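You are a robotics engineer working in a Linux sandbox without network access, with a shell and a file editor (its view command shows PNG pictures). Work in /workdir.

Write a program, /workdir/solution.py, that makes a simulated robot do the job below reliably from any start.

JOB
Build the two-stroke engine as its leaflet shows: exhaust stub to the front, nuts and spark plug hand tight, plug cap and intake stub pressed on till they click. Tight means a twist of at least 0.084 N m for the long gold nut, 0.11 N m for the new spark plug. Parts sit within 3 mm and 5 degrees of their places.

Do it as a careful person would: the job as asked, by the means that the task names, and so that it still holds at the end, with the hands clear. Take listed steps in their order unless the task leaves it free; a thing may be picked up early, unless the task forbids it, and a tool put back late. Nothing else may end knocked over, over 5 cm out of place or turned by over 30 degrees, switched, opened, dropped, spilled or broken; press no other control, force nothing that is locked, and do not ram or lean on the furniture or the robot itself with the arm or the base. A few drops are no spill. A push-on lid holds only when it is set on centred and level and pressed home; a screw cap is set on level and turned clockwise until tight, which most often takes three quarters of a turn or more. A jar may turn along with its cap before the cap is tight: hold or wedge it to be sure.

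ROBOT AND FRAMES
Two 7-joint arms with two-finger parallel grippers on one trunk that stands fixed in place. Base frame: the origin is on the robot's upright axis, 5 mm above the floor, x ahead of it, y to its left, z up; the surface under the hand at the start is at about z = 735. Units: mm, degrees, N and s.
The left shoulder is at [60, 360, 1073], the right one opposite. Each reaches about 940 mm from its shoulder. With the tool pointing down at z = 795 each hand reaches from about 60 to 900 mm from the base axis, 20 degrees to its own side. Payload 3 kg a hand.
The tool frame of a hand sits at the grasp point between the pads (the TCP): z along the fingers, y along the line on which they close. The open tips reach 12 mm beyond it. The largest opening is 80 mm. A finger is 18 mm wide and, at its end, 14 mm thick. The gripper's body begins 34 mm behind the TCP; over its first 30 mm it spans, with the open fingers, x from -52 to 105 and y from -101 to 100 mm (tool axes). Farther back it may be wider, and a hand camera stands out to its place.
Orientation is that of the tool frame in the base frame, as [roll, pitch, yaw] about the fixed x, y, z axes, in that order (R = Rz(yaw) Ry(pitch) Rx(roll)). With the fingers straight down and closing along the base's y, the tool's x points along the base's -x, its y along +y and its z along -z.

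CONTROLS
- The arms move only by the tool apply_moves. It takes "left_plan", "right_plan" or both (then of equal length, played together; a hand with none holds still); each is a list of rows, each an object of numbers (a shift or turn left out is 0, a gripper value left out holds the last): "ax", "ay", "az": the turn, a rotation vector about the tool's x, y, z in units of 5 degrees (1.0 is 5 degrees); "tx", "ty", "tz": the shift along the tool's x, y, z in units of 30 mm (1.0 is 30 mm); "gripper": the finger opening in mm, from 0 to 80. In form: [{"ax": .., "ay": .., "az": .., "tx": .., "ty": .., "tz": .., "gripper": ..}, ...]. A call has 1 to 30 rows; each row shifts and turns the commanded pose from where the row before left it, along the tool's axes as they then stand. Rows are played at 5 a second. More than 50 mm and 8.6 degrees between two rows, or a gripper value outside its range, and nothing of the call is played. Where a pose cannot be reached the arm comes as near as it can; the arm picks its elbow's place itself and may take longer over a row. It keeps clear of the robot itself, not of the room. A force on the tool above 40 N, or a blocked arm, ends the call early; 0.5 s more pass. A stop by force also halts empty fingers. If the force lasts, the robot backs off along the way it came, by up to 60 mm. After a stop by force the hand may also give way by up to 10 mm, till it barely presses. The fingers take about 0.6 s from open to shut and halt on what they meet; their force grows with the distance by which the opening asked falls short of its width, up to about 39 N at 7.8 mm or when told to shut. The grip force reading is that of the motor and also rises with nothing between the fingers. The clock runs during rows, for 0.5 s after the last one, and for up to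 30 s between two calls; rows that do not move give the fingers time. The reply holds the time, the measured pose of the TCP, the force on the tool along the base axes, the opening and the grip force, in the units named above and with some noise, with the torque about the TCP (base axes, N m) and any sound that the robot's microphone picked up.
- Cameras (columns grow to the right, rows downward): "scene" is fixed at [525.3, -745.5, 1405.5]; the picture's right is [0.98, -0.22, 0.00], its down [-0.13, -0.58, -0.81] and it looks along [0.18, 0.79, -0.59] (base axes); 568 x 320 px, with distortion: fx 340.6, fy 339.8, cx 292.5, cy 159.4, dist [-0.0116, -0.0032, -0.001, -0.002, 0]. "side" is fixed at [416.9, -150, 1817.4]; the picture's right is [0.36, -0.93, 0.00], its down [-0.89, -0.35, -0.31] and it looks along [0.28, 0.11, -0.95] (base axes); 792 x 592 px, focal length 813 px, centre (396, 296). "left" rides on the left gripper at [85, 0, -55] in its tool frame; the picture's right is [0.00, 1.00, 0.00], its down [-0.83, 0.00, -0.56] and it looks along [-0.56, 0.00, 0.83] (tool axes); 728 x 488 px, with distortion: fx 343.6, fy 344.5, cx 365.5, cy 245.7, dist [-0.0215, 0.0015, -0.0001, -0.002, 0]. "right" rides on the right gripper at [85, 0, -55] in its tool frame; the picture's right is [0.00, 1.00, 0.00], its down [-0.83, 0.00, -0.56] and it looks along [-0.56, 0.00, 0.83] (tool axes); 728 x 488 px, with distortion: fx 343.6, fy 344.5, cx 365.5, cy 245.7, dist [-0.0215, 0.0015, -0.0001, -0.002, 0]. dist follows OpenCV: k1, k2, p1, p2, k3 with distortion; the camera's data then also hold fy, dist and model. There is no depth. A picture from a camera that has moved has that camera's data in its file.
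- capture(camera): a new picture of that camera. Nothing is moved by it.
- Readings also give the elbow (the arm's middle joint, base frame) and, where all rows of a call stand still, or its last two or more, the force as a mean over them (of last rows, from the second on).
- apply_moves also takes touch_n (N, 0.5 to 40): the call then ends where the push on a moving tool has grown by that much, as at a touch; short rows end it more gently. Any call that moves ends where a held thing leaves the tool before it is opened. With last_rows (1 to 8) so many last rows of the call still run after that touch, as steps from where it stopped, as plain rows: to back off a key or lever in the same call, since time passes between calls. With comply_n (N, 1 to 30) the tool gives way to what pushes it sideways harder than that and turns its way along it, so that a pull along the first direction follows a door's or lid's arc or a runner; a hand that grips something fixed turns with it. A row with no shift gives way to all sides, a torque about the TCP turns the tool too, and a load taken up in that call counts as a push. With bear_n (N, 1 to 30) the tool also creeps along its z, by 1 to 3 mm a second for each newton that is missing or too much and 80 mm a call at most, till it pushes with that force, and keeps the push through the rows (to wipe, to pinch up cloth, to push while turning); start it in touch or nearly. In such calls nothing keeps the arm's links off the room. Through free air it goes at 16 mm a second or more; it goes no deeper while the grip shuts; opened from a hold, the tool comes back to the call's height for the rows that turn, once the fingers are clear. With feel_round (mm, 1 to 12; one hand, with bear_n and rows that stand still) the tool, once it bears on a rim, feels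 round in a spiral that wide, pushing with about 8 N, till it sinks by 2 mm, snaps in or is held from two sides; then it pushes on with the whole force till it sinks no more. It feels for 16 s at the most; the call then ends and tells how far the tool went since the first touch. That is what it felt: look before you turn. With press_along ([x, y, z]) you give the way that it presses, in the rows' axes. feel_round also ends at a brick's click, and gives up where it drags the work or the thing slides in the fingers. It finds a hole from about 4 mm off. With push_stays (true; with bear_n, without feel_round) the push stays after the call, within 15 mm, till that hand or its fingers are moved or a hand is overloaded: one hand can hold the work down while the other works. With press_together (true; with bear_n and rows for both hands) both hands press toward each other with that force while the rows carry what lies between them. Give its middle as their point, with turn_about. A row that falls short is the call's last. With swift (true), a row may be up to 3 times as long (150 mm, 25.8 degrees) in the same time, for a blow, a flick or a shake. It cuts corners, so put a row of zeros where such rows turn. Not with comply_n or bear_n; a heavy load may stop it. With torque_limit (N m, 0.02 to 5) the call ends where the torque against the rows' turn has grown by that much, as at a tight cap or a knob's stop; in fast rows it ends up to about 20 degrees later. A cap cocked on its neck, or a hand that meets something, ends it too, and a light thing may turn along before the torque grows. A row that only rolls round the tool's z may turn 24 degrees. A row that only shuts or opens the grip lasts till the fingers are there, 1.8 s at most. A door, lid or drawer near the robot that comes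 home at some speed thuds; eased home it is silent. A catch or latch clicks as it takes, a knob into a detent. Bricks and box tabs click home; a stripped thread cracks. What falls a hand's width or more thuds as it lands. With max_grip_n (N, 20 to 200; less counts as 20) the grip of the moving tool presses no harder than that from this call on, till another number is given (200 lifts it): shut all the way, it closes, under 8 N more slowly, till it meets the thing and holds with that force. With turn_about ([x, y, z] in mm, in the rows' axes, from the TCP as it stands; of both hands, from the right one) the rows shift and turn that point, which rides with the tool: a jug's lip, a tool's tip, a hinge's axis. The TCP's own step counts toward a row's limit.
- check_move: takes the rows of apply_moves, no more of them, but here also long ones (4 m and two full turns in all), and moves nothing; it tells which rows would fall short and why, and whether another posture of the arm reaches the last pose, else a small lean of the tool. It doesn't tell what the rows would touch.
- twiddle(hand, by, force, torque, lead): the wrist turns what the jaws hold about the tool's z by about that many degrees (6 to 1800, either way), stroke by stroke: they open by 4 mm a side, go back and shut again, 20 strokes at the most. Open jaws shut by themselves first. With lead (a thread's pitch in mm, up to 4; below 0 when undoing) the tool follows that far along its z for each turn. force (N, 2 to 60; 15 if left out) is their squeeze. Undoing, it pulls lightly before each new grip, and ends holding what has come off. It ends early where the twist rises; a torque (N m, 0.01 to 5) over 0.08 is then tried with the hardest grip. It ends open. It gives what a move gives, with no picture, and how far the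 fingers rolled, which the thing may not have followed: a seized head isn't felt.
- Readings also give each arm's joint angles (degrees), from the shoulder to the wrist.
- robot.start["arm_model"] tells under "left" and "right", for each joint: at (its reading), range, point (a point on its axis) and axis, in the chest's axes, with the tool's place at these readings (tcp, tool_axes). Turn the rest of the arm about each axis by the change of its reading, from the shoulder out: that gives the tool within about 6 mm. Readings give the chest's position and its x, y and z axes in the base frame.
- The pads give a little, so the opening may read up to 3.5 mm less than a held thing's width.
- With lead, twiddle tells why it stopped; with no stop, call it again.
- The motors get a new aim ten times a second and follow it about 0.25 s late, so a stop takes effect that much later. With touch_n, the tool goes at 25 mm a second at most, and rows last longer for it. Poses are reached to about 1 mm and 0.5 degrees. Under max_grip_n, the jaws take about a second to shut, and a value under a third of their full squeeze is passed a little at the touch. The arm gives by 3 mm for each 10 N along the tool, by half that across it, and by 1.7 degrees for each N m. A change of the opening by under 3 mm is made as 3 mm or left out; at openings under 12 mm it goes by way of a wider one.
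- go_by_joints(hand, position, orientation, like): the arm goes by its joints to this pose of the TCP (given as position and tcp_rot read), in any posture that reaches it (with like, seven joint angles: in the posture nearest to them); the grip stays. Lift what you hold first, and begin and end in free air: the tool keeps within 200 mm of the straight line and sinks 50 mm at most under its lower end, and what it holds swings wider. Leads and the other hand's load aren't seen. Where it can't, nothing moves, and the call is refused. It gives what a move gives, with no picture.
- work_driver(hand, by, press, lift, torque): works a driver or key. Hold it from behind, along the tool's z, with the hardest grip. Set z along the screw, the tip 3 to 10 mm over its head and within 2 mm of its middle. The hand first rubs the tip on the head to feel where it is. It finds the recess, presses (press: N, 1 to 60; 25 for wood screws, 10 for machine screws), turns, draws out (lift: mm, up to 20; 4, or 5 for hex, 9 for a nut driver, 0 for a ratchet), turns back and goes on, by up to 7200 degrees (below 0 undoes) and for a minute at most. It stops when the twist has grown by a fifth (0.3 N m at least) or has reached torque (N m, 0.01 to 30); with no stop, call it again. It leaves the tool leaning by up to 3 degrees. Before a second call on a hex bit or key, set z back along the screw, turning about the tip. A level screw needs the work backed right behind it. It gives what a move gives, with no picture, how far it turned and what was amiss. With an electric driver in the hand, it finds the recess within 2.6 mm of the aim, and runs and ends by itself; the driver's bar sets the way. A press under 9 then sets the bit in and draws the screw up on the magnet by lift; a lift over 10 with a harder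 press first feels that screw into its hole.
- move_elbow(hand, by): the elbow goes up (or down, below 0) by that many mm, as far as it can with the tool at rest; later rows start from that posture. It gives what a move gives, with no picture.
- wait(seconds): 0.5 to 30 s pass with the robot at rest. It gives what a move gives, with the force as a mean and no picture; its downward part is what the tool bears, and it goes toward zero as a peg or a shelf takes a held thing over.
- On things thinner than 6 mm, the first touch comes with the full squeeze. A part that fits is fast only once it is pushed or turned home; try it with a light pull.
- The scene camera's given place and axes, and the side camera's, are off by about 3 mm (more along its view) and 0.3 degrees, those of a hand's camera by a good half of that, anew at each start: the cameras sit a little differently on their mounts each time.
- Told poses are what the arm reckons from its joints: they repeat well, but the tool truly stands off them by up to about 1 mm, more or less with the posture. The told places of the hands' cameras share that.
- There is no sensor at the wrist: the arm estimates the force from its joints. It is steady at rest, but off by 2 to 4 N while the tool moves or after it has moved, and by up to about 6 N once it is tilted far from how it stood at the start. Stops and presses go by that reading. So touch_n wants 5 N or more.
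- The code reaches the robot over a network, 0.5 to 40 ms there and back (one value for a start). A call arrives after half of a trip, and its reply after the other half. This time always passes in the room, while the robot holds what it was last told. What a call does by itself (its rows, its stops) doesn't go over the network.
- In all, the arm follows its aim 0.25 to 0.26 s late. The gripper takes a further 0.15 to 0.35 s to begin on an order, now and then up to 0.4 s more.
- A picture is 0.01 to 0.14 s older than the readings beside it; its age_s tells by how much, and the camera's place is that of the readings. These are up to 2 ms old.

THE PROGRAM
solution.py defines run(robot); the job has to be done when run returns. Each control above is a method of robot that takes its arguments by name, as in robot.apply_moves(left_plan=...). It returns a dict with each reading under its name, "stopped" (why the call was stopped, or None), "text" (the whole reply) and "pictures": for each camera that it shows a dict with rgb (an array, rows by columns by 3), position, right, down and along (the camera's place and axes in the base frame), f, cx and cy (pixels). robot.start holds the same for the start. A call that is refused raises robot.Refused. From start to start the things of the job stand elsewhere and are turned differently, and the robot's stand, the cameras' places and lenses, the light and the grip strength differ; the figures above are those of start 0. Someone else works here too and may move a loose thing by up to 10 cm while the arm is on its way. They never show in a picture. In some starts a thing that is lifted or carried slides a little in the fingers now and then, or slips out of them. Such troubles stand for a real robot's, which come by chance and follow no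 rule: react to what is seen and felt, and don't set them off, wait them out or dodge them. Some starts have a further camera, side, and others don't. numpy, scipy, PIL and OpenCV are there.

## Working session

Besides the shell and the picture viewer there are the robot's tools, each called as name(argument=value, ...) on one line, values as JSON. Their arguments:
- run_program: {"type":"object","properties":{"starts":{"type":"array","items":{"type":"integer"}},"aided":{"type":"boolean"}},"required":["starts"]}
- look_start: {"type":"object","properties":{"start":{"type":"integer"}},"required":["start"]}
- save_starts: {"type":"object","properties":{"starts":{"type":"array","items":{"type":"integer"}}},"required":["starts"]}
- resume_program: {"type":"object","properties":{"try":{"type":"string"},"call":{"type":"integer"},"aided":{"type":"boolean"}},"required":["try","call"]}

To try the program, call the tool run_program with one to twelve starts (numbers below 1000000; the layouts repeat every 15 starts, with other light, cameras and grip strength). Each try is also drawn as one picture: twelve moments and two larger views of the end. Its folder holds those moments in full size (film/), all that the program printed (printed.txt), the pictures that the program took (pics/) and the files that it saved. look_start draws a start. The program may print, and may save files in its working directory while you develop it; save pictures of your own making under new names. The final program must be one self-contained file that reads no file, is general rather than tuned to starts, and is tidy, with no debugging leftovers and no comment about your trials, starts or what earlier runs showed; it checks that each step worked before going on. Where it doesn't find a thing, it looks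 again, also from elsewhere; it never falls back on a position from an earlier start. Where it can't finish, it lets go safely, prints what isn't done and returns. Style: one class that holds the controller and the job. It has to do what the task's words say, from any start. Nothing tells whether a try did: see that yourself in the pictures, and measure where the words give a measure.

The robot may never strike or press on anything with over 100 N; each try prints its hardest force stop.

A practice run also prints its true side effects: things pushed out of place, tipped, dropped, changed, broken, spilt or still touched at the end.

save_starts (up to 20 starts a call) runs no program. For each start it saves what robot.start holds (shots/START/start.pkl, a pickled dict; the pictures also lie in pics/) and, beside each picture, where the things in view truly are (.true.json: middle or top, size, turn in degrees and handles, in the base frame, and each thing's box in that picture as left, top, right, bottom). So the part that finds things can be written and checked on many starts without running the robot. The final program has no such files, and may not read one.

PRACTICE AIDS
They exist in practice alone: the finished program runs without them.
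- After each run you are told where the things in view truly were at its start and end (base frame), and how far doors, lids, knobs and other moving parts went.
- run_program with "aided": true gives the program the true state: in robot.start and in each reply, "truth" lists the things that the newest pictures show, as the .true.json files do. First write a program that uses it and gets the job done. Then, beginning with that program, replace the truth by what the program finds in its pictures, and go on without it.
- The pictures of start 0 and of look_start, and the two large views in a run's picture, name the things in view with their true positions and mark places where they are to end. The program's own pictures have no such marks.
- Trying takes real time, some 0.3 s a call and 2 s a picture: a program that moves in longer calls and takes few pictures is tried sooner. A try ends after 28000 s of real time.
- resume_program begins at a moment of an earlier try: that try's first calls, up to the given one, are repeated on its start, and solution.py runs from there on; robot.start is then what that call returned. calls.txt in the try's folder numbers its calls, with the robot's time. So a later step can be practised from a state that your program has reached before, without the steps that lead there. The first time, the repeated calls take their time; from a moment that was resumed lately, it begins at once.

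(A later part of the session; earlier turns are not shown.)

```bash
cd /workdir && cat src/00_head* src/10_geometry* src/50_arms*
```

```text
"""Builds the two-stroke engine from its leaflet with two arms and their hand cameras."""

import re
from contextlib import suppress
from functools import lru_cache
from itertools import product
from types import SimpleNamespace as Record

import cv2
import numpy as np
from numpy.linalg import norm
from scipy.ndimage import maximum_filter1d
from scipy.spatial import KDTree
from scipy.spatial.transform import Rotation

EDGE_FLOOR = 2.5        # weakest edge that counts, in grey levels a pixel
PIXEL_NOISE = 0.5
FOUND = 0.55            # the share of its edges that has to show for a thing to count as found
PRESENT = 0.45          # the share that will do where the thing is known to have been
LIKELY = 0.35           # the share that makes a place worth a closer look
LEVEL, ASLANT = 0.02, 6.0   # the degrees by which a fit may tip a part that rests level, or that leans on something
SNUG, HAND_TIGHT = 0.14, 0.2    # twists in N m; the job asks for 0.084 on the nuts and 0.11 on the plug
CLICKS = {"click", "snap"}
HANDS = ("left", "right")
SIDE = {"left": 1.0, "right": -1.0}

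# ---------------------------------------------------------------- geometry

UP = np.array([0.0, 0.0, 1.0])
AXIS = (0.0, 0.0)


def pose(x=0.0, y=0.0, z=0.0, yaw=0.0):
    """A 4x4 frame at a place, turned about the vertical by yaw degrees."""
    c, s = np.cos(np.radians(yaw)), np.sin(np.radians(yaw))
    return np.array([[c, -s, 0, x], [s, c, 0, y], [0, 0, 1, z], [0, 0, 0, 1.0]])


def twist(shift=(0, 0, 0), turn=(0, 0, 0)):
    """A 4x4 frame from a shift and a rotation vector in degrees."""
    frame = np.eye(4)
    frame[:3, :3] = cv2.Rodrigues(np.radians(np.asarray(turn, float)))[0]
    frame[:3, 3] = shift
    return frame


def inverse(frame):
    back = np.eye(4)
    back[:3, :3] = frame[:3, :3].T
    back[:3, 3] = -frame[:3, :3].T @ frame[:3, 3]
    return back


def carry(frame, points):
    return np.asarray(points, float) @ frame[:3, :3].T + frame[:3, 3]


def placed(frames, points):
    """The points as each of the frames carries them."""
    return np.swapaxes(frames[..., :3, :3] @ np.transpose(points) + frames[..., :3, 3:], -1, -2)


def shifted(frames, shifts):
    change = np.zeros(np.shape(shifts)[:-1] + (4, 4))
    change[..., :3, 3] = shifts
    return frames + change


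def raised(frames, heights):
    return shifted(frames, np.multiply.outer(heights, UP))


def turns(period):
    """The frames that turn about the vertical in steps of period degrees."""
    return np.array([pose(yaw=yaw) for yaw in range(0, 360, period)])


def rotvec(frame):
    return Rotation.from_matrix(frame[:3, :3]).as_rotvec(degrees=True)


def yaw_of(frame):
    return np.degrees(np.arctan2(frame[1, 0], frame[0, 0]))


def tilt_of(frame):
    return np.degrees(np.arccos(np.clip(frame[2, 2], -1, 1)))


def wrap(angle, period=360.0):
    return (angle + period / 2) % period - period / 2


def unit(vectors):
    return vectors / np.maximum(norm(vectors, axis=-1, keepdims=True), 1e-9)


def dot(these, those):
    return (these * those).sum(-1)


def angle_between(these, those):
    return np.degrees(np.arccos(np.clip(dot(these, those), -1, 1)))


def between(start, end, share):
    """The frame that lies a share of the way from start to end."""
    frame = start @ twist(turn=rotvec(inverse(start) @ end) * share)
    frame[:3, 3] = start[:3, 3] + (end[:3, 3] - start[:3, 3]) * share
    return frame


# ------------------------------------------------------------------ shapes
# A shape is a set of upright convex prisms (a core polygon grown by a radius)
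# and of the edges that a camera can see on them.


def rect(half_x, half_y, x=0.0, y=0.0):
    return [(x + half_x, y - half_y), (x + half_x, y + half_y),
            (x - half_x, y + half_y), (x - half_x, y - half_y)]


def hexagon(flats):
    angles = np.radians(30 + 60 * np.arange(6))
    return flats / np.sqrt(3) * np.c_[np.cos(angles), np.sin(angles)]


def prism(core, radius, low, high, edges="ts", solid=True):
    """edges names what shows: t(op outline), b(ottom outline), s(ides)."""
    return Record(core=np.array(core, float).reshape(-1, 2), radius=radius,
                  low=low, high=high, edges=edges, solid=solid)


def hole(core, radius, height):
    return prism(core, radius, height, height, "t", solid=False)


def spread(length, step, least=1):
    count = max(least, int(length / step + 0.613))
    return (np.arange(count) + 0.5) / count


def corner_arcs(core):
    """For each corner of a core, the range of directions that it faces."""
    if len(core) == 1:
        return [(0.0, 2 * np.pi)]
    sides = np.roll(core, -1, 0) - core
    facing = np.arctan2(-sides[:, 0], sides[:, 1])
    return [(facing[i - 1], (facing[i] - facing[i - 1]) % (2 * np.pi)) for i in range(len(core))]


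def outline(part, step):
    """Points round a prism, with their outward normals."""
    points, angles = [], []
    for i, (first, sweep) in enumerate(corner_arcs(part.core)):
        corner, following = part.core[i], part.core[(i + 1) % len(part.core)]
        if part.radius > 0:
            shares = spread(part.radius * sweep, step, int(sweep * 2.6))
            points.append(np.tile(corner, (len(shares), 1)))
            angles.append(first + sweep * shares)
        if len(part.core) > 1:
            shares = spread(norm(following - corner), step)
            points.append(corner + shares[:, None] * (following - corner))
            angles.append(np.full(len(shares), first + sweep))
    angles = np.concatenate(angles)
    normals = np.c_[np.cos(angles), np.sin(angles)]
    return np.vstack(points) + part.radius * normals, normals


def faces(part):
    """The planes (normal, offset) that bound a prism, its round sides cut into facets."""
    angles = np.concatenate([first + sweep * np.linspace(0, 1, 2 + int(sweep * 2 * (part.radius > 0)))[1:]
                             for first, sweep in corner_arcs(part.core)])
    normals = np.c_[np.cos(angles), np.sin(angles)]
    offsets = (normals @ part.core.T).max(1) + 0.97 * part.radius
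    return np.vstack([np.c_[normals, np.zeros(len(normals)), offsets],
                      [0, 0, 1, part.high], [0, 0, -1, -part.low]])


def skin(parts, spacing):
    """Points all over the faces of prisms."""
    points = []
    for part in parts:
        rim = np.vstack([outline(part, spacing)[0]] + [part.core] * (part.radius == 0))
        grid = rim.min(0) + list(product(*(size * spread(size, spacing) for size in np.ptp(rim, axis=0))))
        sides = faces(part)[:-2]
        inside = grid[(grid @ sides[:, :2].T < sides[:, 3]).all(1)]
        layers = [(rim, z) for z in np.linspace(part.low, part.high, 2 + int((part.high - part.low) / spacing))]
        layers += [(inside, part.low), (inside, part.high)]
        points += [np.c_[layer, np.full(len(layer), z)] for layer, z in layers]
    return np.vstack(points)


def shape(parts, step):
    """Gathers the level edges of prisms, their bounding planes and points on their skin."""
    solids = [faces(part) for part in parts if part.solid]
    points, tangents = [np.zeros((0, 3))], [np.zeros((0, 3))]
    for part in parts:
        rim, normals = outline(part, step)
        for height in [part.high] * ("t" in part.edges) + [part.low] * ("b" in part.edges):
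            edge, shown = np.c_[rim, np.full(len(rim), height)], np.ones(len(rim), bool)
            for planes in solids * part.solid:
                outside = edge @ planes[:, :3].T - planes[:, 3]
                shown &= (outside[:, :-2].max(1) > -0.05) | (outside[:, -2:].max(1) > 0.01)
            points.append(edge[shown])
            tangents.append(np.c_[-normals[:, 1], normals[:, 0], np.zeros(len(rim))][shown])
    skins = [skin([part], 10) for part in parts if part.solid]
    whole = np.vstack(skins)
    middle = (whole.min(0) + whole.max(0)) / 2
    return Record(parts=parts, step=step, points=np.vstack(points), tangents=np.vstack(tangents), solids=solids,
                  skins=skins, skin=whole, middle=middle, radius=norm(whole - middle, axis=1).max())


def with_rings(model, frame, *radii):
    """A shape with further edges: circles round the z axis of a frame."""
    for radius in radii:
        rim, normals = outline(hole(AXIS, radius, 0), model.step / 2)
        model.points = np.vstack([model.points, rim @ frame[:3, :2].T + frame[:3, 3]])
        model.tangents = np.vstack([model.tangents, (normals[:, ::-1] * [-1, 1]) @ frame[:3, :2].T])
    return model


def edges_from(model, eye):
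    """A shape's edge points and tangents, with the upright outlines seen from an eye."""
    points, tangents = [model.points], [model.tangents]
    for part in model.parts:
        if "s" not in part.edges:
            continue
        heights = part.low + (part.high - part.low) * spread(part.high - part.low, model.step)
        for corner, (first, sweep) in zip(part.core, corner_arcs(part.core)):
            feet = [corner]
            if part.radius > 0:
                to_eye = eye[:2] - corner
                aside = np.arccos(min(1.0, part.radius / max(norm(to_eye), 1e-6)))
                angles = np.arctan2(to_eye[1], to_eye[0]) + np.array([aside, -aside])
                feet = [corner + part.radius * np.array([np.cos(a), np.sin(a)])
                        for a in angles if aside > 0 and (a - first) % (2 * np.pi) <= sweep]
            for foot in feet:
                points.append(np.c_[np.tile(foot, (len(heights), 1)), heights])
                tangents.append(np.tile(UP, (len(heights), 1)))
    return np.vstack(points), np.vstack(tangents)


def hidden_by(solids, points, eye, grow=-0.12):
    """Which points have one of the solids between them and the eye."""
    hidden = np.zeros(len(points), bool)
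    for planes in solids:
        room = planes[:, 3] + grow - points @ planes[:, :3].T
        rate = (eye - points) @ planes[:, :3].T
        rate[np.abs(rate) < 1e-9] = 1e-9
        enter = np.where(rate < 0, room / rate, 0).max(1)
        leave = np.where(rate > 0, room / rate, 1).min(1)
        hidden |= np.maximum(enter, 0) < np.minimum(leave, 1)
    return hidden


# ----------------------------------------------------------------- terrain
# Maps of how high things stand, a cell to the millimetre, with everything grown sideways by a margin.

MAP_CORNER, MAP_SIZE = np.array([150.0, -950.0]), (1050, 1900)
TIGHT, CLOSE, NEAR, WIDE, FAR = 1, 2, 6, 13, 60
ROOM_VALUES = {0: 30, CLOSE: 5, 4: 4, NEAR: 3, 9: 2, WIDE: 1}   # what each further margin is worth in a cramped place
LEAST, ROOMY, AMPLE = (TIGHT, CLOSE, NEAR), (NEAR, NEAR, WIDE), (WIDE, WIDE, FAR)   # for the fingers, palm and arm


def terrain_of(things, bench):
    """A function that gives the map of things on the bench for a margin."""
    blocks = [carry(thing.frame, points) for thing in things for points in thing.model.skins]
    heights = np.full(MAP_SIZE, bench, np.float32)
    for block in sorted(blocks, key=lambda points: points[:, 2].max()):
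        cells = np.round(block[:, :2] - MAP_CORNER).astype(np.int32)
        cv2.fillConvexPoly(heights, cv2.convexHull(cells[:, ::-1].copy()), float(block[:, 2].max()))

    @lru_cache(maxsize=None)
    def grown(margin):
        square = round(0.42 * margin)
        return cv2.dilate(cv2.dilate(heights, np.ones((2 * square + 1,) * 2)),
                          cv2.getStructuringElement(cv2.MORPH_CROSS, (3, 3)), iterations=margin - square)

    return grown


def height_at(heights, points):
    rows, columns = (np.clip(points[..., i] - MAP_CORNER[i] + 0.5, 0, MAP_SIZE[i] - 1).astype(int) for i in (0, 1))
    return heights[rows, columns]


def depth_in(heights, frames, points):
    """For each frame, how far its points would have to rise to be over a map; below 0 where they are."""
    points = placed(frames, points)
    return (height_at(heights, points) - points[..., 2]).max(-1)


# -------------------------------------------------------------- controller

# How far a wrist is sent from its shoulder, its last joint from mid range, and the tool from pointing down.
USUAL, UTMOST = Record(reach=714, turn=150, tilt=63), Record(reach=717, turn=158, tilt=70)
DETOUR = 7              # the cost of setting a part down on the way, against those of awkward poses


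def arm_at(model, joints):
    """At joint angles: the tool's frame, two points on the forearm's axis, and how they all move for each degree."""
    frame, points, axes = np.eye(4), [], []
    for point, axis, angle in zip(np.array(model["point"]), np.array(model["axis"]), joints - model["at"]):
        points.append(carry(frame, point))
        axes.append(frame[:3, :3] @ axis)
        frame = frame @ twist(point, axis * angle) @ twist(-point)
    frame = frame @ twist(model["tcp"], rotvec(np.transpose(model["tool_axes"])))
    forearm = np.array([points[5], points[5] + 100 * axes[4] * np.sign(axes[4] @ (points[3] - points[5]))])
    tip, wrist, back = (np.radians(np.cross(axes, place - points)).T for place in (frame[:3, 3], *forearm))
    return frame, forearm, np.vstack([tip, np.transpose(axes), np.vstack([wrist, back]) * (np.arange(7) < 5)])


def joints_for(model, joints, target, forearm=None):
    """The joint angles that an arm comes to as its tool goes to a target, and if given its forearm near to a place."""
    weights = np.repeat([1.0, 0.0 if forearm is None else 0.03], 6)
    for _ in range(70):
        frame, now, rates = arm_at(model, joints)
        miss = np.r_[target[:3, 3] - frame[:3, 3], rotvec(target @ inverse(frame)),
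                     np.zeros(6) if forearm is None else np.ravel(forearm - now)]
        step = np.linalg.pinv(rates * weights[:, None]) @ (miss * weights)
        joints = joints + step / max(1.0, np.abs(step).max() / 3)
    return joints


def cost_of(way):
    return way.cost


def easy(way):
    return way and way.cost - DETOUR * way.detour < 15


class Setback(Exception):
    """A step went wrong and may be tried again."""


class EngineBuilder:
    """Finds the kit, and fits its parts one by one in the leaflet's order."""

    def __init__(self, robot):
        self.robot = robot
        self.reading = robot.start
        self.aim = {hand: self.tool(hand) for hand in HANDS}
        self.things = {}
        self.fitted, self.missing, self.colours = [], {}, {}
        self.shunned, self.sounds = [], set()
        self.hand, self.held, self.width = "right", None, 0.0
        self.bench = 740.0
        self.mounts, self.camera_in_tool, self.models, self.shoulder = {}, {}, {}, {}

    # ---- arms

    def call(self, control, **arguments):
        reply = getattr(self.robot, control)(**arguments)
        if "left_position" in reply:
            self.reading = reply
        for heard in re.findall(r"heard: (.*)", reply["text"]):
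            self.sounds.update(re.findall(r"[a-z]+", heard))
        return reply

    def tool(self, hand):
        frame = twist(self.reading[hand + "_position"])
        frame[:3, :3] = Rotation.from_euler("xyz", self.reading[hand + "_tcp_rot"], degrees=True).as_matrix()
        return frame

    def gap(self, hand):
        return self.reading[hand + "_finger_gap"]

    def force(self, hand):
        return np.array(self.reading[hand + "_force"])

    def move(self, hand, *targets, speed=235.0, gap=None, rest=0, **options):
        """Take the tool through the targets at a speed in mm/s. Tells whether it ran to the end."""
        rows, here = [], self.aim[hand]
        for target in targets:
            way, start = inverse(here) @ target, here
            count = int(np.ceil(max(norm(way[:3, 3]) * 5 / speed, norm(rotvec(way)) / 8.3, 1e-6)))
            for i in range(1, count + 1):
                there = between(start, target, i / count)
                step, here = inverse(here) @ there, there
                rows.append(dict(zip(("tx", "ty", "tz", "ax", "ay", "az"),
                                     map(float, np.r_[step[:3, 3] / 30, rotvec(step) / 5]))))
        rows += [{} for _ in range(rest)]
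        if gap is not None:
            rows[0]["gripper"] = float(gap)
        self.aim[hand] = here
        for first in range(0, len(rows), 30):
            reply = self.call("apply_moves", **{hand + "_plan": rows[first:first + 30]}, **options)
            if reply["stopped"] or "out of reach" in reply["text"] or "bear_n" in options:
                self.aim[hand] = self.tool(hand)
                return False
        return True

    def settle(self, hand, target, **options):
        """Move to a target in free air, and make up for a drift of the commanded pose."""
        for _ in range(3):
            if not self.move(hand, target, rest=1, **options):
                return False
            miss = inverse(target) @ self.tool(hand)
            if norm(miss[:3, 3]) < 1.0 and norm(rotvec(miss)) < 0.4:
                break
            self.aim[hand] = self.tool(hand)
        return True

    def set_gap(self, hand, gap, **options):
        self.move(hand, rest=1, gap=gap, **options)
        self.move(hand, rest=1)

    def posture(self, hand, frames, swivel=0.0):
        """The arm at tool poses, with its elbow up or swivelled aside by so many degrees."""
        axis, across, side = frames[..., :3, 2], frames[..., :3, 0], SIDE[hand]
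        flange = frames[..., :3, 3] - 207 * axis - self.shoulder[hand]
        outward, angle = unit(flange * [1, 1, 0]), np.radians(swivel)[..., None]
        for inertia in (0, 0.6, 0.6, 0.6):
            wrist = flange - 88 * outward
            span, line = np.maximum(norm(wrist, axis=-1, keepdims=True), 100.0), unit(wrist)
            corner = np.arccos(np.minimum(1.0, (span ** 2 + 392.8 ** 2 - 326.6 ** 2) / (785.6 * span))) + 0.212
            aside = unit(np.cross(UP, line))
            aside = aside * np.cos(angle) + np.cross(line, aside) * np.sin(angle)
            along = line * np.cos(corner) + np.cross(aside, line) * np.sin(corner)
            outward = unit(unit(np.cross(axis, np.cross(along, axis))) + inertia * outward)
        wrist, hinge = flange - 88 * outward, np.cross(outward, axis)

        def frame_of(*columns):
            frame = np.array(frames)
            frame[..., :3, :] = np.stack(columns, -1)
            return shifted(frame, self.shoulder[hand])

        turn = np.degrees(np.arctan2(dot(np.cross(outward, across), axis), -dot(outward, across)))
        return Record(wrist=frame_of(outward, -side * hinge, axis, flange),
                      forearm=frame_of(along, np.cross(along, hinge), -side * hinge, wrist),
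                      span=norm(wrist, axis=-1), turn=wrap(turn + 45 * side), sideways=dot(axis, aside),
                      bend=angle_between(along, axis), roll=angle_between(hinge, aside), tilt=angle_between(axis, -UP))

    def effort(self, hand, arm, limits):
        """How awkward postures are for an arm, and by how much they pass its limits."""
        cost = ((np.maximum(0.0, arm.span - 640) / 45) ** 2 + ((arm.turn - 35 * SIDE[hand]) / 110) ** 2
                + 2 * arm.sideways ** 2 + (np.maximum(0.0, 22 - arm.bend) / 7) ** 2)
        excess = (250 - arm.span, arm.span - limits.reach, np.abs(arm.turn) - limits.turn, arm.tilt - limits.tilt,
                  8 - arm.bend, arm.roll - 115)
        return cost, np.maximum(0.0, excess).sum(0)

    def strain(self, hand, frames):
        """How awkward tool poses are for an arm; infinite where they are out of its usual reach."""
        cost, excess = self.effort(hand, self.posture(hand, frames), USUAL)
        return np.where(excess > 0, np.inf, cost)

    def within_reach(self, hand, frames):
        """The poses, drawn toward the shoulder as far as the arm needs."""
        for _ in range(4):
            wrist = self.posture(hand, frames).forearm[..., :3, 3] - self.shoulder[hand]
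            excess = np.maximum(0.0, norm(wrist, axis=-1, keepdims=True) - UTMOST.reach)
            frames = shifted(frames, -unit(wrist * [1, 1, 0]) * excess)
        return frames

    def set_posture(self, hand, target, swivel, tolerance):
        """With the tool at rest, give the arm the posture from which its forearm comes to a target as planned."""
        model, reading = self.models[hand], self.reading
        joints = np.array(reading[hand + "_joint angles"], float)
        here = arm_at(model, joints)[0]
        to_model = here @ inverse(self.tool(hand))
        joints = joints_for(model, joints, to_model @ target)
        planned = carry(to_model @ self.posture(hand, target, swivel).forearm, [(0, 0, 0), (-100, 0, 0)])
        if norm(arm_at(model, joints)[1] - planned, axis=1).max() < tolerance:
            return
        joints = joints_for(model, joints_for(model, joints, to_model @ target, planned), here)
        if np.abs(joints - np.clip(joints, *np.sort(model["range"]).T)).max() < 5:
            with suppress(self.robot.Refused):
                self.call("go_by_joints", hand=hand, position=reading[hand + "_position"],
                          orientation=reading[hand + "_tcp_rot"], like=joints.tolist())
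            self.aim[hand] = self.tool(hand)

    def terrain(self, but=None, more=()):
        standing = [thing for name, thing in self.things.items() if name != but and not thing.held]
        return terrain_of([*standing, *more], self.bench)

    def overlaps(self, terrain, hand, frames, gaps, margins, swivel=0.0):
        """How far tool poses have to rise till the fingers, the palm and the arm clear all things by their margins."""
        fingers, palm, arm = map(terrain, np.add(margins, (0, PALM_DEPTH, ARM_DEPTH)).tolist())
        posture = self.posture(hand, frames, swivel)
        jaws = np.vstack([fingers_at(max(round(gap), 14)).skin for gap in gaps])
        links = (frames, FLANGES[hand]), (posture.wrist, WRIST), (posture.forearm, FOREARM)
        return np.array([depth_in(fingers, frames, jaws) + 0.7,
                         depth_in(palm, frames, PALM) + PALM_DEPTH + 2.5,
                         np.max([depth_in(arm, *link) for link in links], 0) + ARM_DEPTH + min(margins[2], NEAR)])

    def lift_needed(self, terrain, hand, frames, gaps, margins=LEAST, swivel=0.0):
        return self.overlaps(terrain, hand, frames, gaps, margins, swivel).max(0)

    def route(self, terrain, hand, start, target, gap, load):
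        """Poses that lead up, over all things and down to a target, turning the way that the wrist allows."""
        headings = [np.degrees(np.arctan2(-end[0, 1], end[1, 1])) for end in (start, target)]
        wanted = self.posture(hand, target).turn - SIDE[hand] * (self.reading[hand + "_joint angles"][6] + 45)
        turn = wanted + wrap(headings[1] - headings[0] - wanted)
        way, last = target[:3, 3] - start[:3, 3], pose(yaw=-turn) @ target
        legs = 1 + int(max(np.hypot(turn, norm(rotvec(inverse(start) @ last))) / 8, norm(way) / 42))
        shares = np.linspace(0, 1, 3 * legs + 1)
        frames = np.array([pose(yaw=turn * share) @ between(start, last, share) for share in shares])
        frames[:, :3, 3] = start[:3, 3] + np.outer(shares, way)
        frames = self.within_reach(hand, frames)
        lifts = self.lift_needed(terrain, hand, frames, (gap, gap / 3), AMPLE) + 14
        if load:
            lifts = np.maximum(lifts, depth_in(terrain(WIDE), frames @ load.frame, load.model.skin) + 12)
        heights = np.maximum(frames[:, 2, 3] + np.maximum(lifts, 0), self.bench + 95)
        heights = np.minimum(np.maximum.accumulate(heights), np.maximum.accumulate(heights[::-1])[::-1])
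        lifts = maximum_filter1d(heights - frames[:, 2, 3], 7)[::3]
        return self.within_reach(hand, raised(frames[::3], lifts))

    def travel(self, hand, target, gap=None, load=None, descent=0.0, swivel=0.0):
        """Go to a pose, keeping the arm and its load well clear, ready for a descent. Tells whether it got there."""
        start = self.aim[hand] = self.tool(hand)
        terrain, bottom = self.terrain(), raised(target, -descent)
        route = self.route(terrain, hand, start, target, max(gap or 0.0, self.gap(hand)), load)
        if route[0][2, 3] > start[2, 3] + 5 and not self.move(hand, route[0], speed=150):
            return False
        self.set_posture(hand, self.tool(hand), 0.0, 30)
        if not self.move(hand, *route, gap=gap):
            return False
        close = self.overlaps(terrain, hand, bottom, [0], AMPLE, swivel)[2] > -15
        self.set_posture(hand, bottom, swivel, 3 if close else 40)
        self.aim[hand] = self.tool(hand)
        return self.move(hand, route[-1], target, speed=100, rest=1)

    def park(self, hand):
        spot = pose(400, 520 * SIDE[hand], self.bench + 440, 15 * SIDE[hand]) @ DOWN
        if norm(self.tool(hand)[:3, 3] - spot[:3, 3]) > 30:
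            self.travel(hand, spot)

    def make_way_for(self, hand):
        self.park("left" if hand == "right" else "right")

    # ---- cameras

    def read_start(self):
        start = self.robot.start
        for hand in HANDS:
            self.mounts[hand] = guess(None, np.eye(4), [2, 2, 3, 0.25, 0.25, 0.25])
            told = make_view(start["pictures"][hand], self.mounts[hand]).told
            self.camera_in_tool[hand] = inverse(self.tool(hand)) @ told
            self.models[hand] = start["arm_model"][hand]
            self.shoulder[hand] = np.dot(self.models[hand]["point"][1], start["chest axes"]) + start["chest position"]

    def look(self, hand, picture=None):
        view = make_view(picture or self.call("capture", camera=hand)["pictures"][hand], self.mounts[hand])
        view.tool = view.told @ inverse(self.camera_in_tool[hand])
        view.blockers = [("fingers", fingers_at(round(self.gap(hand) * 2) / 2), view.tool)]
        view.blockers += [(name, thing.model, frame_in(view, thing)) for name, thing in self.things.items()]
        return view
```

```bash
cd /workdir && cat src/20_parts* src/40_kinds* src/60_plan*
```

```text
# ------------------------------------------------------------------- parts
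# Sizes in mm. Each part's origin is the middle of its foot. The crankcase's origin is on the bench
# under the piston, with x toward the intake and y to the back; fitted parts share those axes.

DECK, INTAKE, STUD_TOP = 92.0, 70.0, 197.0
STUDS = [(-28.0, 28.0), (28.0, -28.0), (28.0, 28.0), (-28.0, -28.0)]
PLAIN_STUDS, DOWEL_STUDS = STUDS[:2], STUDS[2:]
POCKET = (82.0, 0.0)
PEGS = (-75, -25, 25, 75)

CRANKCASE = shape(
    [prism(rect(109.7, 61, 25.05), 0, 0, 7.8, "t"),
     prism(rect(31.35, 31.45), 9.6, DECK - 6, DECK, "t"),
     prism(rect(41, 39), 0, 8, DECK - 6, ""),
     prism(rect(18, 47), 0, 31, 68, ""),
     prism(rect(8, 60), 0, 42, 58, ""),
     prism(rect(36.05, 26.1, 74.05), 0, 26, INTAKE, "t"),
     prism(rect(5, 30, 86), 0, 8, 26, ""),
     prism(AXIS, 19.7, DECK + 12, DECK + 47, "s"),
     prism(AXIS, 12, DECK, DECK + 12, ""),
     hole(AXIS, 19.55, DECK),
     hole(rect(13.8, 11.8, *POCKET), 0, INTAKE)]
    + [hole(stud, 6.1, DECK) for stud in DOWEL_STUDS]
    + [prism(stud, 3.15, DECK, STUD_TOP - 18, "s") for stud in STUDS]
    + [prism(stud, 3.45, STUD_TOP - 18, STUD_TOP - 1.5, "s") for stud in STUDS]
    + [prism((x, y), 5.5, 7.8, 12, "") for x in (-74, 124) for y in (-51, 51)], 3)

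BOARD = shape([prism(rect(104.8, 119.8), 0, 0, 14, "t"),
               prism(rect(26, 22, -68, 85.2), 0, 14, 29.7, "t"), hole(rect(14.3, 12, -68, 85.2), 0, 29.7),
               hole((25, 20), 11.9, 14.5)]
              + [prism((x, y), 3, 14, top, "") for x in PEGS for y, top in ((-92, 19), (-40, 28))], 4)
RACK = shape([prism(rect(50, 100), 0, 0, 5.6, "t")] + [prism(rect(2.5, 100, x), 0, 6, 15.6, "") for x in (-25, 25)]
             + [hole((0, y), 20.85, 17.6) for y in (-55, 55)], 4)
LEAFLET = shape([hole(rect(210, 155, 0, 155), 0, 0)]
                + [prism(rect(210, 5, 0, y), 0, -3, 0, "") for y in range(5, 310, 10)], 6)
TOWER = shape([prism(rect(45, 45), 0, DECK, STUD_TOP + 8), prism(AXIS, 11, DECK, 254)], 20)    # the built engine
BEHIND_CRANKCASE = shape([prism(rect(330, 90, 0, 340), 0, 0, 280, "")], 20)     # kept clear till the leaflet is found


def gasket_shape(dowel_hole):
    return shape([prism(AXIS, 32, 0, 2, "t"), hole(AXIS, 20.85, 2)]
                 + [prism(stud, 10.5, 0, 2, "t") for stud in STUDS]
                 + [hole(stud, 4.3, 2) for stud in PLAIN_STUDS]
                 + [hole(stud, dowel_hole, 2) for stud in DOWEL_STUDS], 2)


BASE_GASKET, HEAD_GASKET = gasket_shape(6.1), gasket_shape(4.3)
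DOWEL = shape([prism(AXIS, 5.4, 0.35, 14.65, "tbs"), hole(AXIS, 3.8, 14.8), hole(AXIS, 3.8, 0.2)], 1)
BARREL = shape([prism(rect(28, 28), 16.5, 0, 61.2, "t"), prism(AXIS, 27.8, 61.2, 62, "t"), hole(AXIS, 20.4, 62),
                prism(rect(15, 8, 0, -53), 0, 11, 41, "")]
               + [prism(stud, 9.3, 61.2, 62, "t") for stud in STUDS]
               + [prism(0.75 * np.array(stud), 7, 61.2, 62, "") for stud in STUDS]
               + [hole(stud, 4.27, 62) for stud in PLAIN_STUDS]
               + [hole(stud, 6.07, 62) for stud in DOWEL_STUDS], 2)
BARREL = with_rings(BARREL, twist((0, -61.5, 26), (90, 0, 0)), 16.6, 9)
HEAD = shape([prism(rect(31.4, 30.4), 12.5, 0, 9.5, "t"), prism(AXIS, 13.5, 9, 25.7, "t"), hole(AXIS, 7.45, 25.5)]
             + [prism(stud, 8.8, 9, 26.1, "t") for stud in STUDS] + [hole(stud, 4.27, 26.1) for stud in STUDS]
             + [prism(rect(1.45, 37.9, x), 0, 9, 25.6, "t") for x in (-15.5, 15.5)]
             + [prism(rect(1.45, 28, x), 0, 9, 25.6, "t") for x in (-42.45, 42.45)]
             + [prism(rect(1.2, 14, 0, y), 0, 9, 24.6, "t") for y in (-27, 27)], 2)
WASHER = shape([prism(AXIS, 8.45, 0.6, 2.4, "tb"), hole(AXIS, 4.1, 2.4), hole(AXIS, 4.1, 0.6)], 1)
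NUT = shape([prism(hexagon(13), 0, 0, 18, "tbs"), hole(AXIS, 3.83, 18), hole(AXIS, 3.83, 0)], 1)
PLUG = shape([prism(AXIS, 3, 0, 1.4, ""), prism(AXIS, 6.75, 1.4, 12.2, "bs"), prism(AXIS, 9.7, 12.2, 16.3, "b"),
              prism(hexagon(20.8), 0, 16.3, 26.5, "tbs"), prism(AXIS, 5.55, 26.5, 55, "ts"),
              prism(AXIS, 2.95, 55, 63, "s"), prism(AXIS, 2, 63, 65, "")], 1)
CAP = shape([prism(AXIS, 10.3, 0, 42.5, "bs"), prism(AXIS, 8.6, 42.5, 45.5, "t")], 1.5)
REED = shape([prism(rect(14.8, 11.8), 6.2, 24.7, 33, "tb"), hole(AXIS, 9, 33),
              prism(rect(13, 8.5), 0, 11, 24.7, ""), prism(rect(13, 1.4), 0, 0, 11, "")], 1.5)
STUB = shape([prism(AXIS, 8.4, 0, 6, ""), prism(AXIS, 16.85, 6, 9, "tb"),
              prism(AXIS, 12.9, 9, 37, "t"), prism(AXIS, 13.55, 25.2, 33.4, "tbs"), hole(AXIS, 9.35, 37)], 1.5)

DOWN = np.diag([-1.0, 1.0, -1.0, 1.0])
PAD, TIP, PAD_HALF = 5.0, 12.2, 8.8     # from the TCP to the pads' best spot and to their ends; half their width
PAD_SPOT = twist((0, 0, PAD))

# Points that lie so deep under the hand's and the arm's surface that no stud can pass between them unnoticed.
PALM_DEPTH, ARM_DEPTH = 3, 7
PALM = skin([prism(rect(18, 100), 0, -100, -37), prism([(10, 0), (0, 75), (-10, 0), (0, -75)], 18, -100, -78),
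             prism(rect(14, 13, -35), 0, -77, -45), prism(rect(14, 11, 90), 0, -79, -48),
             prism(rect(28, 4, 47), 0, -97, -63)], 9)
FLANGES = {hand: skin([prism([(22, 0), (5, 72), (-5, 72), (-22, 0)] * np.array(side), 20, -147, -110)], 14)
           for hand, side in SIDE.items()}
WRIST = skin([prism(AXIS, 38, -76, 100), prism([(0, -17), (0, 17), (-108, 25), (-108, 20)], 20, -44, 44)], 14)
FOREARM = skin([prism([(0, 0), (-110, 0)], 46, 30, 100), prism([(0, 0), (-110, 0)], 39, 100, 124),
                prism([(-90, 0), (-150, 0)], 47, -15, 100), prism([(-190, 0), (-330, 0)], 48, -48, 75)], 14)


@lru_cache(maxsize=None)
def fingers_at(gap):
    """The fingers in the tool's frame at an opening."""
    parts = [prism(rect(wide, (far - near) / 2, 0, side * (gap + near + far) / 2), 0, low, high)
             for wide, near, far, low, high in ((PAD_HALF, 0, 13.5, -5.2, TIP), (10, 8, 20, -16, -5.2),
                                                (10.5, 11, 27, -34, -16)) for side in (1, -1)]
    fingers = shape(parts, 20)
    fingers.skin = np.vstack([skin(parts[:2], 4), skin(parts[2:], 7)])
    return fingers


def plumb_in(tool):
    """The frame between the pads whose z runs the way that a held part would sink."""
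    return twist((0, 0, PAD + 2), (0, np.degrees(np.arctan2(-tool[2, 0], -tool[2, 2])), 0))


# ------------------------------------------------------------------- steps

ROUND = 15              # the step in which the turns of a round part are tried
LEANS = (0, 12, -12, 24, -24, 35, -35, 45, -45, 54, -54, 70, -70, 90, -90, 112, -112, 135, -135, 158, -158, 180)


def grip_at(width, zone, spot, opening, play=0.0, pitch=0.0, roll=0.0, offset=(0.0, 0.0, 0.0)):
    """A way to hold a part that is so wide along a zone of points: tool poses in the part's frame.

    The pads take it at a spot, leaning by a pitch about their closing line; the spot could as well be turned by up to
    play degrees. A hand that is rolled or off centre as it closes (taking) pushes a light part into line (frame).
    """
    lean = twist(turn=(0, pitch, 0)) @ twist((-offset[0], 0, -PAD - offset[2]))
    return Record(width=width, zone=zone, spot=spot, opening=opening, play=play, frame=spot @ DOWN @ lean,
                  taking=spot @ DOWN @ twist(turn=(roll, 0, 0)) @ lean @ pose(y=-offset[1]),
                  cost=(min(abs(pitch), 54) / 18) ** 2 + (roll / 7) ** 2)


def grips(width, zone, height, spots=((0, 0, 0),), pitches=LEANS, rolls=(0,), spare=12.0, play=90.0):
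    """The usual grips at a height and at spots (x, y, yaw), where a part is so wide between the heights of a zone."""
    return [grip_at(width, np.linspace((x, y, zone[0]), (x, y, zone[1]), 21), pose(x, y, height, yaw), width + spare,
                    play, pitch, roll) for pitch in pitches for roll in rolls for x, y, yaw in spots]


def end_grips(length, radius):
    """Grips of a lying part by its two ends."""
    zone = np.linspace((-radius, 0, length / 2), (radius, 0, length / 2), 21)
    spot = pose(0, 0, length / 2, 90) @ twist(turn=(90, 0, 0))
    return [grip_at(length, zone, spot, length + 10, 4.0, pitch) for pitch in (0, 20, -20)]


def bite_of(zone):
    """How well the pads cover a grip's zone that is given in the tool's frame; 1 is ample."""
    length = norm(zone[..., -1, :] - zone[..., 0, :], axis=-1).max()
    inside = np.minimum(PAD_HALF - np.abs(zone[..., 0]), np.minimum(TIP - zone[..., 2], zone[..., 2] + 5))
    return (inside > min(1.5, length / 5)).mean(-1) * length / min(length, 10)


def kind(label, model, holds, period, base, seat, mouth, drop, tumbles=(), two_ended=False, squeeze=200,
         lead=None, thread=0.0, pressed=False, face=None):
    """A kind of part. It looks the same every period degrees, and if two-ended also upside down.

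    Its foot belongs at the height seat on its base, and meets its guide at the height mouth. It may be let go
    up to drop mm above the seat, and screws on from there by thread mm. tumbles are the turns in which it can lie
    when it has fallen over. A flat ring shows its colour at the radius face.
    """
    likes = turns(period)
    if two_ended:
        flip = twist(model.middle) @ twist(turn=(180, 0, 0)) @ pose(yaw=90 * (period == 180)) @ twist(-model.middle)
        likes = np.concatenate([likes, flip @ likes])
    rests = []
    for fallen in (twist(turn=turn) for turn in [(0, 0, 0), *tumbles]):
        yaws = turns(6)[:1 if period == ROUND else period // 6] if abs(fallen[2, 2]) > 0.9 else turns(12)
        rests.append(yaws[:15 if two_ended and period < 180 else None]
                     @ raised(fallen, -carry(fallen, model.skin)[:, 2].min() * (fallen[2, 2] < 1)))
    return Record(label=label, model=model, grips=holds, period=period, likes=likes, base=base, seat=seat, mouth=mouth,
                  drop=drop, rests=rests, squeeze=squeeze, lead=lead, thread=thread, pressed=pressed, face=face,
                  slides_down=two_ended and not lead, seat_turns=turns(ROUND if lead else period),
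                  half_turns=likes[np.abs(likes[:, 0, 0]) > 0.99])


UPSIDE_DOWN = (180, 0, 0)
GASKET_GRIPS = grips(64, (0, 2), 4.5, [(0, 0, 0), (0, 0, 90)], LEANS[:7], play=4)
DOWEL_GRIPS = (grips(10.5, (0, 15), 11, pitches=(*LEANS[:15], 62, -62), rolls=(0, 12, -12), spare=10)
               + end_grips(15, 5.3))
NUT_GRIPS = (grips(13, (0, 18), 12, [(0, 0, 30)], LEANS[:11]) + grips(14.5, (0, 18), 12, pitches=LEANS[7:15])
             + end_grips(18, 6.5))
PLUG_GRIPS = grips(11.2, (28, 55), 42, [(0, 0, 0), (0, 0, 30)], LEANS[:17], spare=16) + end_grips(65, 3)
REED_GRIPS = (grips(36, (24.7, 33), 31, play=4) + grips(42, (24.7, 33), 31, [(0, 0, 90)], play=4)
              + grips(50, (24.7, 33), 31, [(0, 0, 51.4), (0, 0, -51.4)], LEANS[:7], play=17))
BARREL_SPOTS = [(32.7 * x, 32.7 * y, 90 * x * x + flip)
                for flip in (0, 180) for x, y in ((1, 0), (-1, 0), (0, 1), (0, -1))]
KINDS = {
    "dowel": kind("dowel", DOWEL, DOWEL_GRIPS, ROUND,
                  "crankcase", DECK - 4.5, STUD_TOP, 95, [(0, 90, 0)], two_ended=True),
    "green": kind("green base gasket", BASE_GASKET, GASKET_GRIPS, 180,
                  "crankcase", DECK - 0.8, STUD_TOP, 95, two_ended=True, squeeze=20, face=26.5),
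    "barrel": kind("cylinder barrel", BARREL, grips(26.5, (45, 61), 57, BARREL_SPOTS, LEANS[:5], play=1), 360,
                   "crankcase", DECK + 2, STUD_TOP, 9),
    "copper": kind("copper head gasket", HEAD_GASKET, GASKET_GRIPS, 180,
                   "crankcase", DECK + 63.3, STUD_TOP, 32, two_ended=True, squeeze=20, face=26.5),
    "head": kind("head", HEAD, grips(34, (10, 25.5), 20, [(0, 0, 90)], LEANS[:7], spare=10, play=1), 180,
                 "crankcase", DECK + 64.5, STUD_TOP, 8),
    "washer": kind("washer", WASHER, grips(16.5, (0.5, 2.5), 5, pitches=LEANS[:11]), ROUND,
                   "crankcase", DECK + 91.1, STUD_TOP, 8, [(0, 90, 0)], two_ended=True, face=6.4),
    "nut": kind("long gold nut", NUT, NUT_GRIPS, 60,
                "crankcase", DECK + 100.3, STUD_TOP, 0, [(0, 90, 0)], two_ended=True, lead=1.0, thread=6.2),
    "plug": kind("spark plug", PLUG, PLUG_GRIPS, 60,
                 "head", 19, 25.7, 0, [(0, 90, 0), (0, 97, 0)], lead=1.25, thread=5.1),
    "cap": kind("plug cap", CAP, grips(20.6, (8, 42), 30) + end_grips(45.5, 8), ROUND,
                "plug", 37, 66, 0, [(0, 90, 0), UPSIDE_DOWN], pressed=True),
    "reed": kind("reed valve", REED, REED_GRIPS, 180,
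                 "crankcase", INTAKE - 24, INTAKE, 8, [(56, 0, 0), (0, 72, 0), UPSIDE_DOWN]),
    "stub": kind("intake stub", STUB, grips(26.2, (11, 37), 27) + end_grips(37, 8), ROUND,
                 "reed", 28.2, 34, 0, [(0, 97, 0), UPSIDE_DOWN], pressed=True),
}

# The parts in the leaflet's order, each with its place on its base.
SEATS = {**{f"dowel {i + 1}": stud for i, stud in enumerate(DOWEL_STUDS)},
         "green": AXIS, "barrel": AXIS, "copper": AXIS, "head": AXIS,
         **{f"{name} {i + 1}": stud for name in ("washer", "nut") for i, stud in enumerate(STUDS)},
         "plug": AXIS, "cap": AXIS, "reed": POCKET, "stub": AXIS}

# The pegs, holes and rails that the kit's holders have for the parts.
HOLDERS = {"green": ("rack", (0, -55, 15.6)), "copper": ("rack", (0, 55, 15.6)),
           **{f"washer {i + 1}": ("board", (x, -40, 23)) for i, x in enumerate(PEGS)},
           **{f"nut {i + 1}": ("board", (x, -92, 14)) for i, x in enumerate(PEGS)},
           "plug": ("board", (25, 20, 6.5)), "cap": ("board", (72, 75, 14)),
           "stub": ("board", (0, 85, 8.7)), "reed": ("board", (-68, 85.2, 5))}

# How each fixture leans, on which side of the crankcase it is sought, and how far its edges are followed.
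FIXTURES = {"leaflet": (LEAFLET, twist((0, 0, 5.5), (60, 0, 0)), (0, 210, 0), (24, 12, 6, 3)),
            "board": (BOARD, np.eye(4), (280, 30, 0), (6, 3, 2)),
            "rack": (RACK, np.eye(4), (-330, 0, 0), (6, 3, 2))}


def kind_of(name):
    return KINDS[name.split()[0]]


    # ---- planning

    def crowding(self, terrain, hand, tools, gaps):
        """How far tool poses have to rise to be clear, and a cost for how close they then still are."""
        lifts = np.maximum(0.0, self.lift_needed(terrain, hand, tools, gaps))
        near = self.overlaps(terrain, hand, raised(tools, lifts), gaps[-1:], ROOMY)
        return lifts, np.clip(near[:2].max(0), 0, 8) / 5 + 5 * (near[2] > -4)

    def best_taking(self, terrain, hand, part, frame, grip):
        """The easiest way to get a grip on a part at a frame: its cost, the part's like frame, and the tool in it."""
        likes = frame @ part.likes
        cost = self.strain(hand, raised(likes @ grip.taking, [[0], [50]])).max(0)
        likes, cost = likes[np.isfinite(cost)], cost[np.isfinite(cost)]
        if not len(likes):
            return Record(cost=np.inf)
        tools = likes @ grip.taking
        lifts, crowded = self.crowding(terrain, hand, tools, [grip.width, grip.opening])
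        bite = bite_of(carry(inverse(grip.frame), grip.zone) - lifts[:, None, None] * tools[:, None, 2, :3])
        cost = np.where(bite < 0.4, np.inf, cost + crowded + 5 * np.maximum(0, 1 - bite) + self.dislike(tools))
        best = cost.argmin()
        return Record(cost=cost[best], hand=hand, grip=grip, like=likes[best], cramped=crowded[best] >= 5,
                      low=bool(part.face and lifts[best] > 0), swivel=0.0, detour=0,
                      tool=inverse(likes[best]) @ raised(tools[best], lifts[best]))

    def dislike(self, tools):
        """A cost for tool poses that are much like those that have failed."""
        return sum(6 * (norm((tools - failed) * [25, 25, 25, 1], axis=(1, 2)) < 15) for failed in self.shunned)

    def best_setting(self, terrain, hand, goal, hold, width):
        """The easiest of a goal's frames for a part with the tool at `hold` in it, and how far it has to fall."""
        cost = self.strain(hand, raised(goal.frames @ hold, [[0], [goal.depth + 20]])).max(0)
        frames, cost = goal.frames[np.isfinite(cost)], cost[np.isfinite(cost)]
        if not len(frames):
            return Record(cost=np.inf)
        drops, crowded = self.crowding(terrain, hand, raised(frames @ hold, goal.least_drop), [width, width + 8])
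        drops += goal.least_drop
        cost = np.where(drops > goal.drop, np.inf, cost + crowded + 2 * drops / (goal.drop + 4))
        best = cost.argmin()
        return Record(cost=cost[best], frame=frames[best], drop=drops[best])

    def plan(self, name, frame, goal=None, terrain=None, grips=None):
        """The hand and grip that bring a part from a frame to a goal most easily, or None."""
        part, best = kind_of(name), Record(cost=np.inf)
        terrain = terrain or self.terrain(but=name)
        for grip, hand in product(sorted(grips or part.grips, key=cost_of), HANDS):
            if grip.cost >= best.cost:
                break
            way = self.best_taking(terrain, hand, part, frame, grip)
            way.cost += grip.cost
            if goal and way.cost < best.cost:
                way.cost += self.best_setting(terrain, hand, goal, grip.frame, grip.width).cost
            best = min(best, way, key=cost_of)
        return best if np.isfinite(best.cost) else None

    def rate_variations(self, terrain, hand, frame, grip, trials):
        """Costs of variations (pitch, roll, yaw, offset, swivel) of a grip, mostly by the room that they leave."""
        tools, aside, swivels = np.tile(np.eye(4), (len(trials), 1, 1)), trials[:, 4], trials[:, 6]
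        tools[:, :3, :3] = Rotation.from_euler("ZXY", trials[:, 2::-1] * [-1, 1, 1], degrees=True).as_matrix()
        tools = frame @ grip.spot @ DOWN @ tools @ shifted(inverse(PAD_SPOT), -trials[:, 3:6])
        arm, arriving = self.posture(hand, tools, swivels), self.posture(hand, tools)
        cost, excess = self.effort(hand, arm, UTMOST)
        excess += np.maximum(0, np.abs(arm.turn + wrap(arriving.turn - arm.turn)) - UTMOST.turn)
        bite = bite_of((carry(frame, grip.zone) - tools[:, None, :3, 3]) @ tools[:, :3, :3])
        cost = cost / 2 + norm(trials[:, [1, 3, 4, 6]] / [10, 5, 9, 35], axis=1) ** 2 + 10 * np.maximum(0, 1 - bite) ** 2
        excess += np.maximum(0, np.abs(aside * tools[:, 2, 1]) - 2.5) + 5 * (bite < 0.3)
        rough = np.maximum(0, depth_in(terrain(0), tools, np.vstack([PALM[::30], fingers_at(30).skin[::20]])))
        left, rated = np.argsort(cost / 4 + excess + rough / 3)[:1200], np.full(len(trials), np.inf)
        openings = np.minimum(80, grip.opening + 8 * np.ceil(np.abs(aside[left]) / 4))
        for opening in np.unique(openings):
            some = left[openings == opening]
            for margin, value in ROOM_VALUES.items():
                lifts = self.lift_needed(terrain, hand, tools[some], [grip.width, opening],
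                                         (TIGHT, margin, margin), swivels[some])
                if margin == 0:
                    faults = excess[some] + np.maximum(0, lifts) / 3
                    rated[some] = sum(ROOM_VALUES.values()) + np.where(faults > 0, faults + cost[some] / 4, cost[some])
                some = some[(lifts <= 0) & (excess[some] == 0)]
                rated[some] -= value
        return rated + self.dislike(tools)

    def cramped_ways(self, name, frame, terrain):
        """Ways to a part that the usual grips hardly get at, bred from very many hand poses."""
        part, ways = kind_of(name), []
        chance = np.random.default_rng(len(self.shunned))
        likes = frame @ part.half_turns
        likes = likes[likes[:, 2, 2] > likes[:, 2, 2].max() - 1]
        for hand, like, grip in product(HANDS, likes, [grip for grip in part.grips if not grip.cost]):
            limits = np.array([180 if len(part.rests) > 1 else 45, 25 if part.model.radius < 35 else 8, grip.play,
                               6, 33 if part.model.radius < 15 and grip.play > 45 else 2, 5, 65])
            best = chance.uniform(-limits, limits, (60000, 7))
            best = best[np.argsort(self.rate_variations(terrain, hand, like, grip, best))]
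            for parents, scatter in zip((60, 60, 40, 30, 20, 12, 8, 5, 3), np.geomspace(1.5, 0.2, 9)):
                steps = chance.normal(0, scatter, (720 // parents, parents, 7)) * [5, 4, 6, 2, 6, 2, 8]
                trials = np.clip(best[:parents] + np.vstack([0 * steps[:1], steps]), -limits, limits)
                rated = self.rate_variations(terrain, hand, like, grip, trials.reshape(-1, 7)).reshape(-1, parents)
                best = trials[rated.argmin(0), np.arange(parents)][np.argsort(rated.min(0))]
                if rated.min() > sum(ROOM_VALUES.values()) + 15 * scatter:
                    break
            pitch, roll, yaw, *offset, swivel = best[0]
            opening = min(80, grip.opening + 2 * abs(offset[1]))
            like, spot = (like @ pose(yaw=yaw), grip.spot) if grip.play > 45 else (like, grip.spot @ pose(yaw=yaw))
            grip = grip_at(grip.width, grip.zone, spot, opening, 0.0, pitch, roll, offset)
            ways.append(Record(cost=rated.min() + 5, hand=hand, grip=grip, like=like, cramped=True, low=False,
                               swivel=swivel, detour=0, tool=grip.taking))
        return [way for way in ways if way.cost < sum(ROOM_VALUES.values())]

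    def next_way(self, name, seat, terrain):
        """The easiest way for a part to its seat, or else to a place on the bench that helps; or None."""
        frame, best, cramped = self.things[name].frame, Record(cost=np.inf), None
        unavoidable = seat and min(grip.cost + self.best_setting(terrain, hand, seat, grip.frame, grip.width).cost
                                   for grip in kind_of(name).grips if grip.cost < 4 for hand in HANDS)
        for detour, goal in enumerate([seat] + self.way_stations(name)):
            if not goal or best.cost < DETOUR * detour + 3:
                continue
            ways = [way for way in [self.plan(name, frame, goal, terrain)] if way]
            if detour and min([best.cost - DETOUR * detour] + [way.cost for way in ways]) > 8:
                cramped = self.cramped_ways(name, frame, terrain) if cramped is None else cramped
                ways += [Record(**vars(way)) for way in cramped
                         if np.isfinite(self.best_setting(terrain, way.hand, goal, way.grip.frame, way.grip.width).cost)]
            for way in ways:
                way.cost, way.detour = way.cost + (DETOUR * detour or -min(unavoidable, 20)), detour
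            best = min([best] + ways, key=cost_of)
        return best if np.isfinite(best.cost) else None

    def in_the_way(self, name):
        """The loose parts that keep the hands from a part."""
        loose = [other for other in SEATS if other in self.things and other not in self.fitted and other != name]
        fixed = [thing for other, thing in self.things.items() if other not in loose and other != name]
        way = self.next_way(name, None, terrain_of(fixed, self.bench))
        return [other for other in loose if way and self.lift_needed(
            terrain_of([self.things[other]], 0), way.hand, way.like @ way.tool, [way.grip.opening]) > 0]

    def seat_of(self, name):
        """The goal for a part on the engine. A gasket is let go before the palm gets between the studs."""
        part = kind_of(name)
        seat, depth = self.things[part.base].frame @ pose(*SEATS[name], part.seat), part.mouth - part.seat
        return Record(frames=seat @ part.seat_turns, depth=depth, drop=part.drop, base=part.base,
                      least_drop=max(0.0, depth - 36) if part.face else 0.0)

    def way_stations(self, name):
        """Goals on the bench, the most helpful first: upright, lying with the top toward the robot, and anyhow."""
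        part = kind_of(name)
        fallen = np.array([turn @ rests[0] @ half for rests in part.rests[1:] for turn in turns(45)
                           for half in part.half_turns]).reshape(-1, 4, 4)
        choices = turns(30), fallen[fallen[:, 0, 2] < -0.6], fallen[fallen[:, 2, 2] > -0.9], fallen
        return [self.free_spots(name, frames) for frames in choices if len(frames)]

    def free_spots(self, name, rests):
        """A goal on the bench in front of the crankcase, well away from other things."""
        room = cv2.distanceTransform(np.uint8(self.terrain(but=name)(0) < self.bench + 1), cv2.DIST_L2, 3)
        spots = carry(self.things["crankcase"].frame, list(product(range(-160, 281, 20), (-135, -160, -185), [0])))
        space = np.minimum(height_at(room, spots), kind_of(name).model.radius + 70)
        spots = spots[space > space.max() - 8]
        frames = shifted(rests, spots[::1 + len(spots) // 6, None]).reshape(-1, 4, 4)
        return Record(frames=frames, depth=0.0, drop=4.0, base=None, least_drop=0.0)
```

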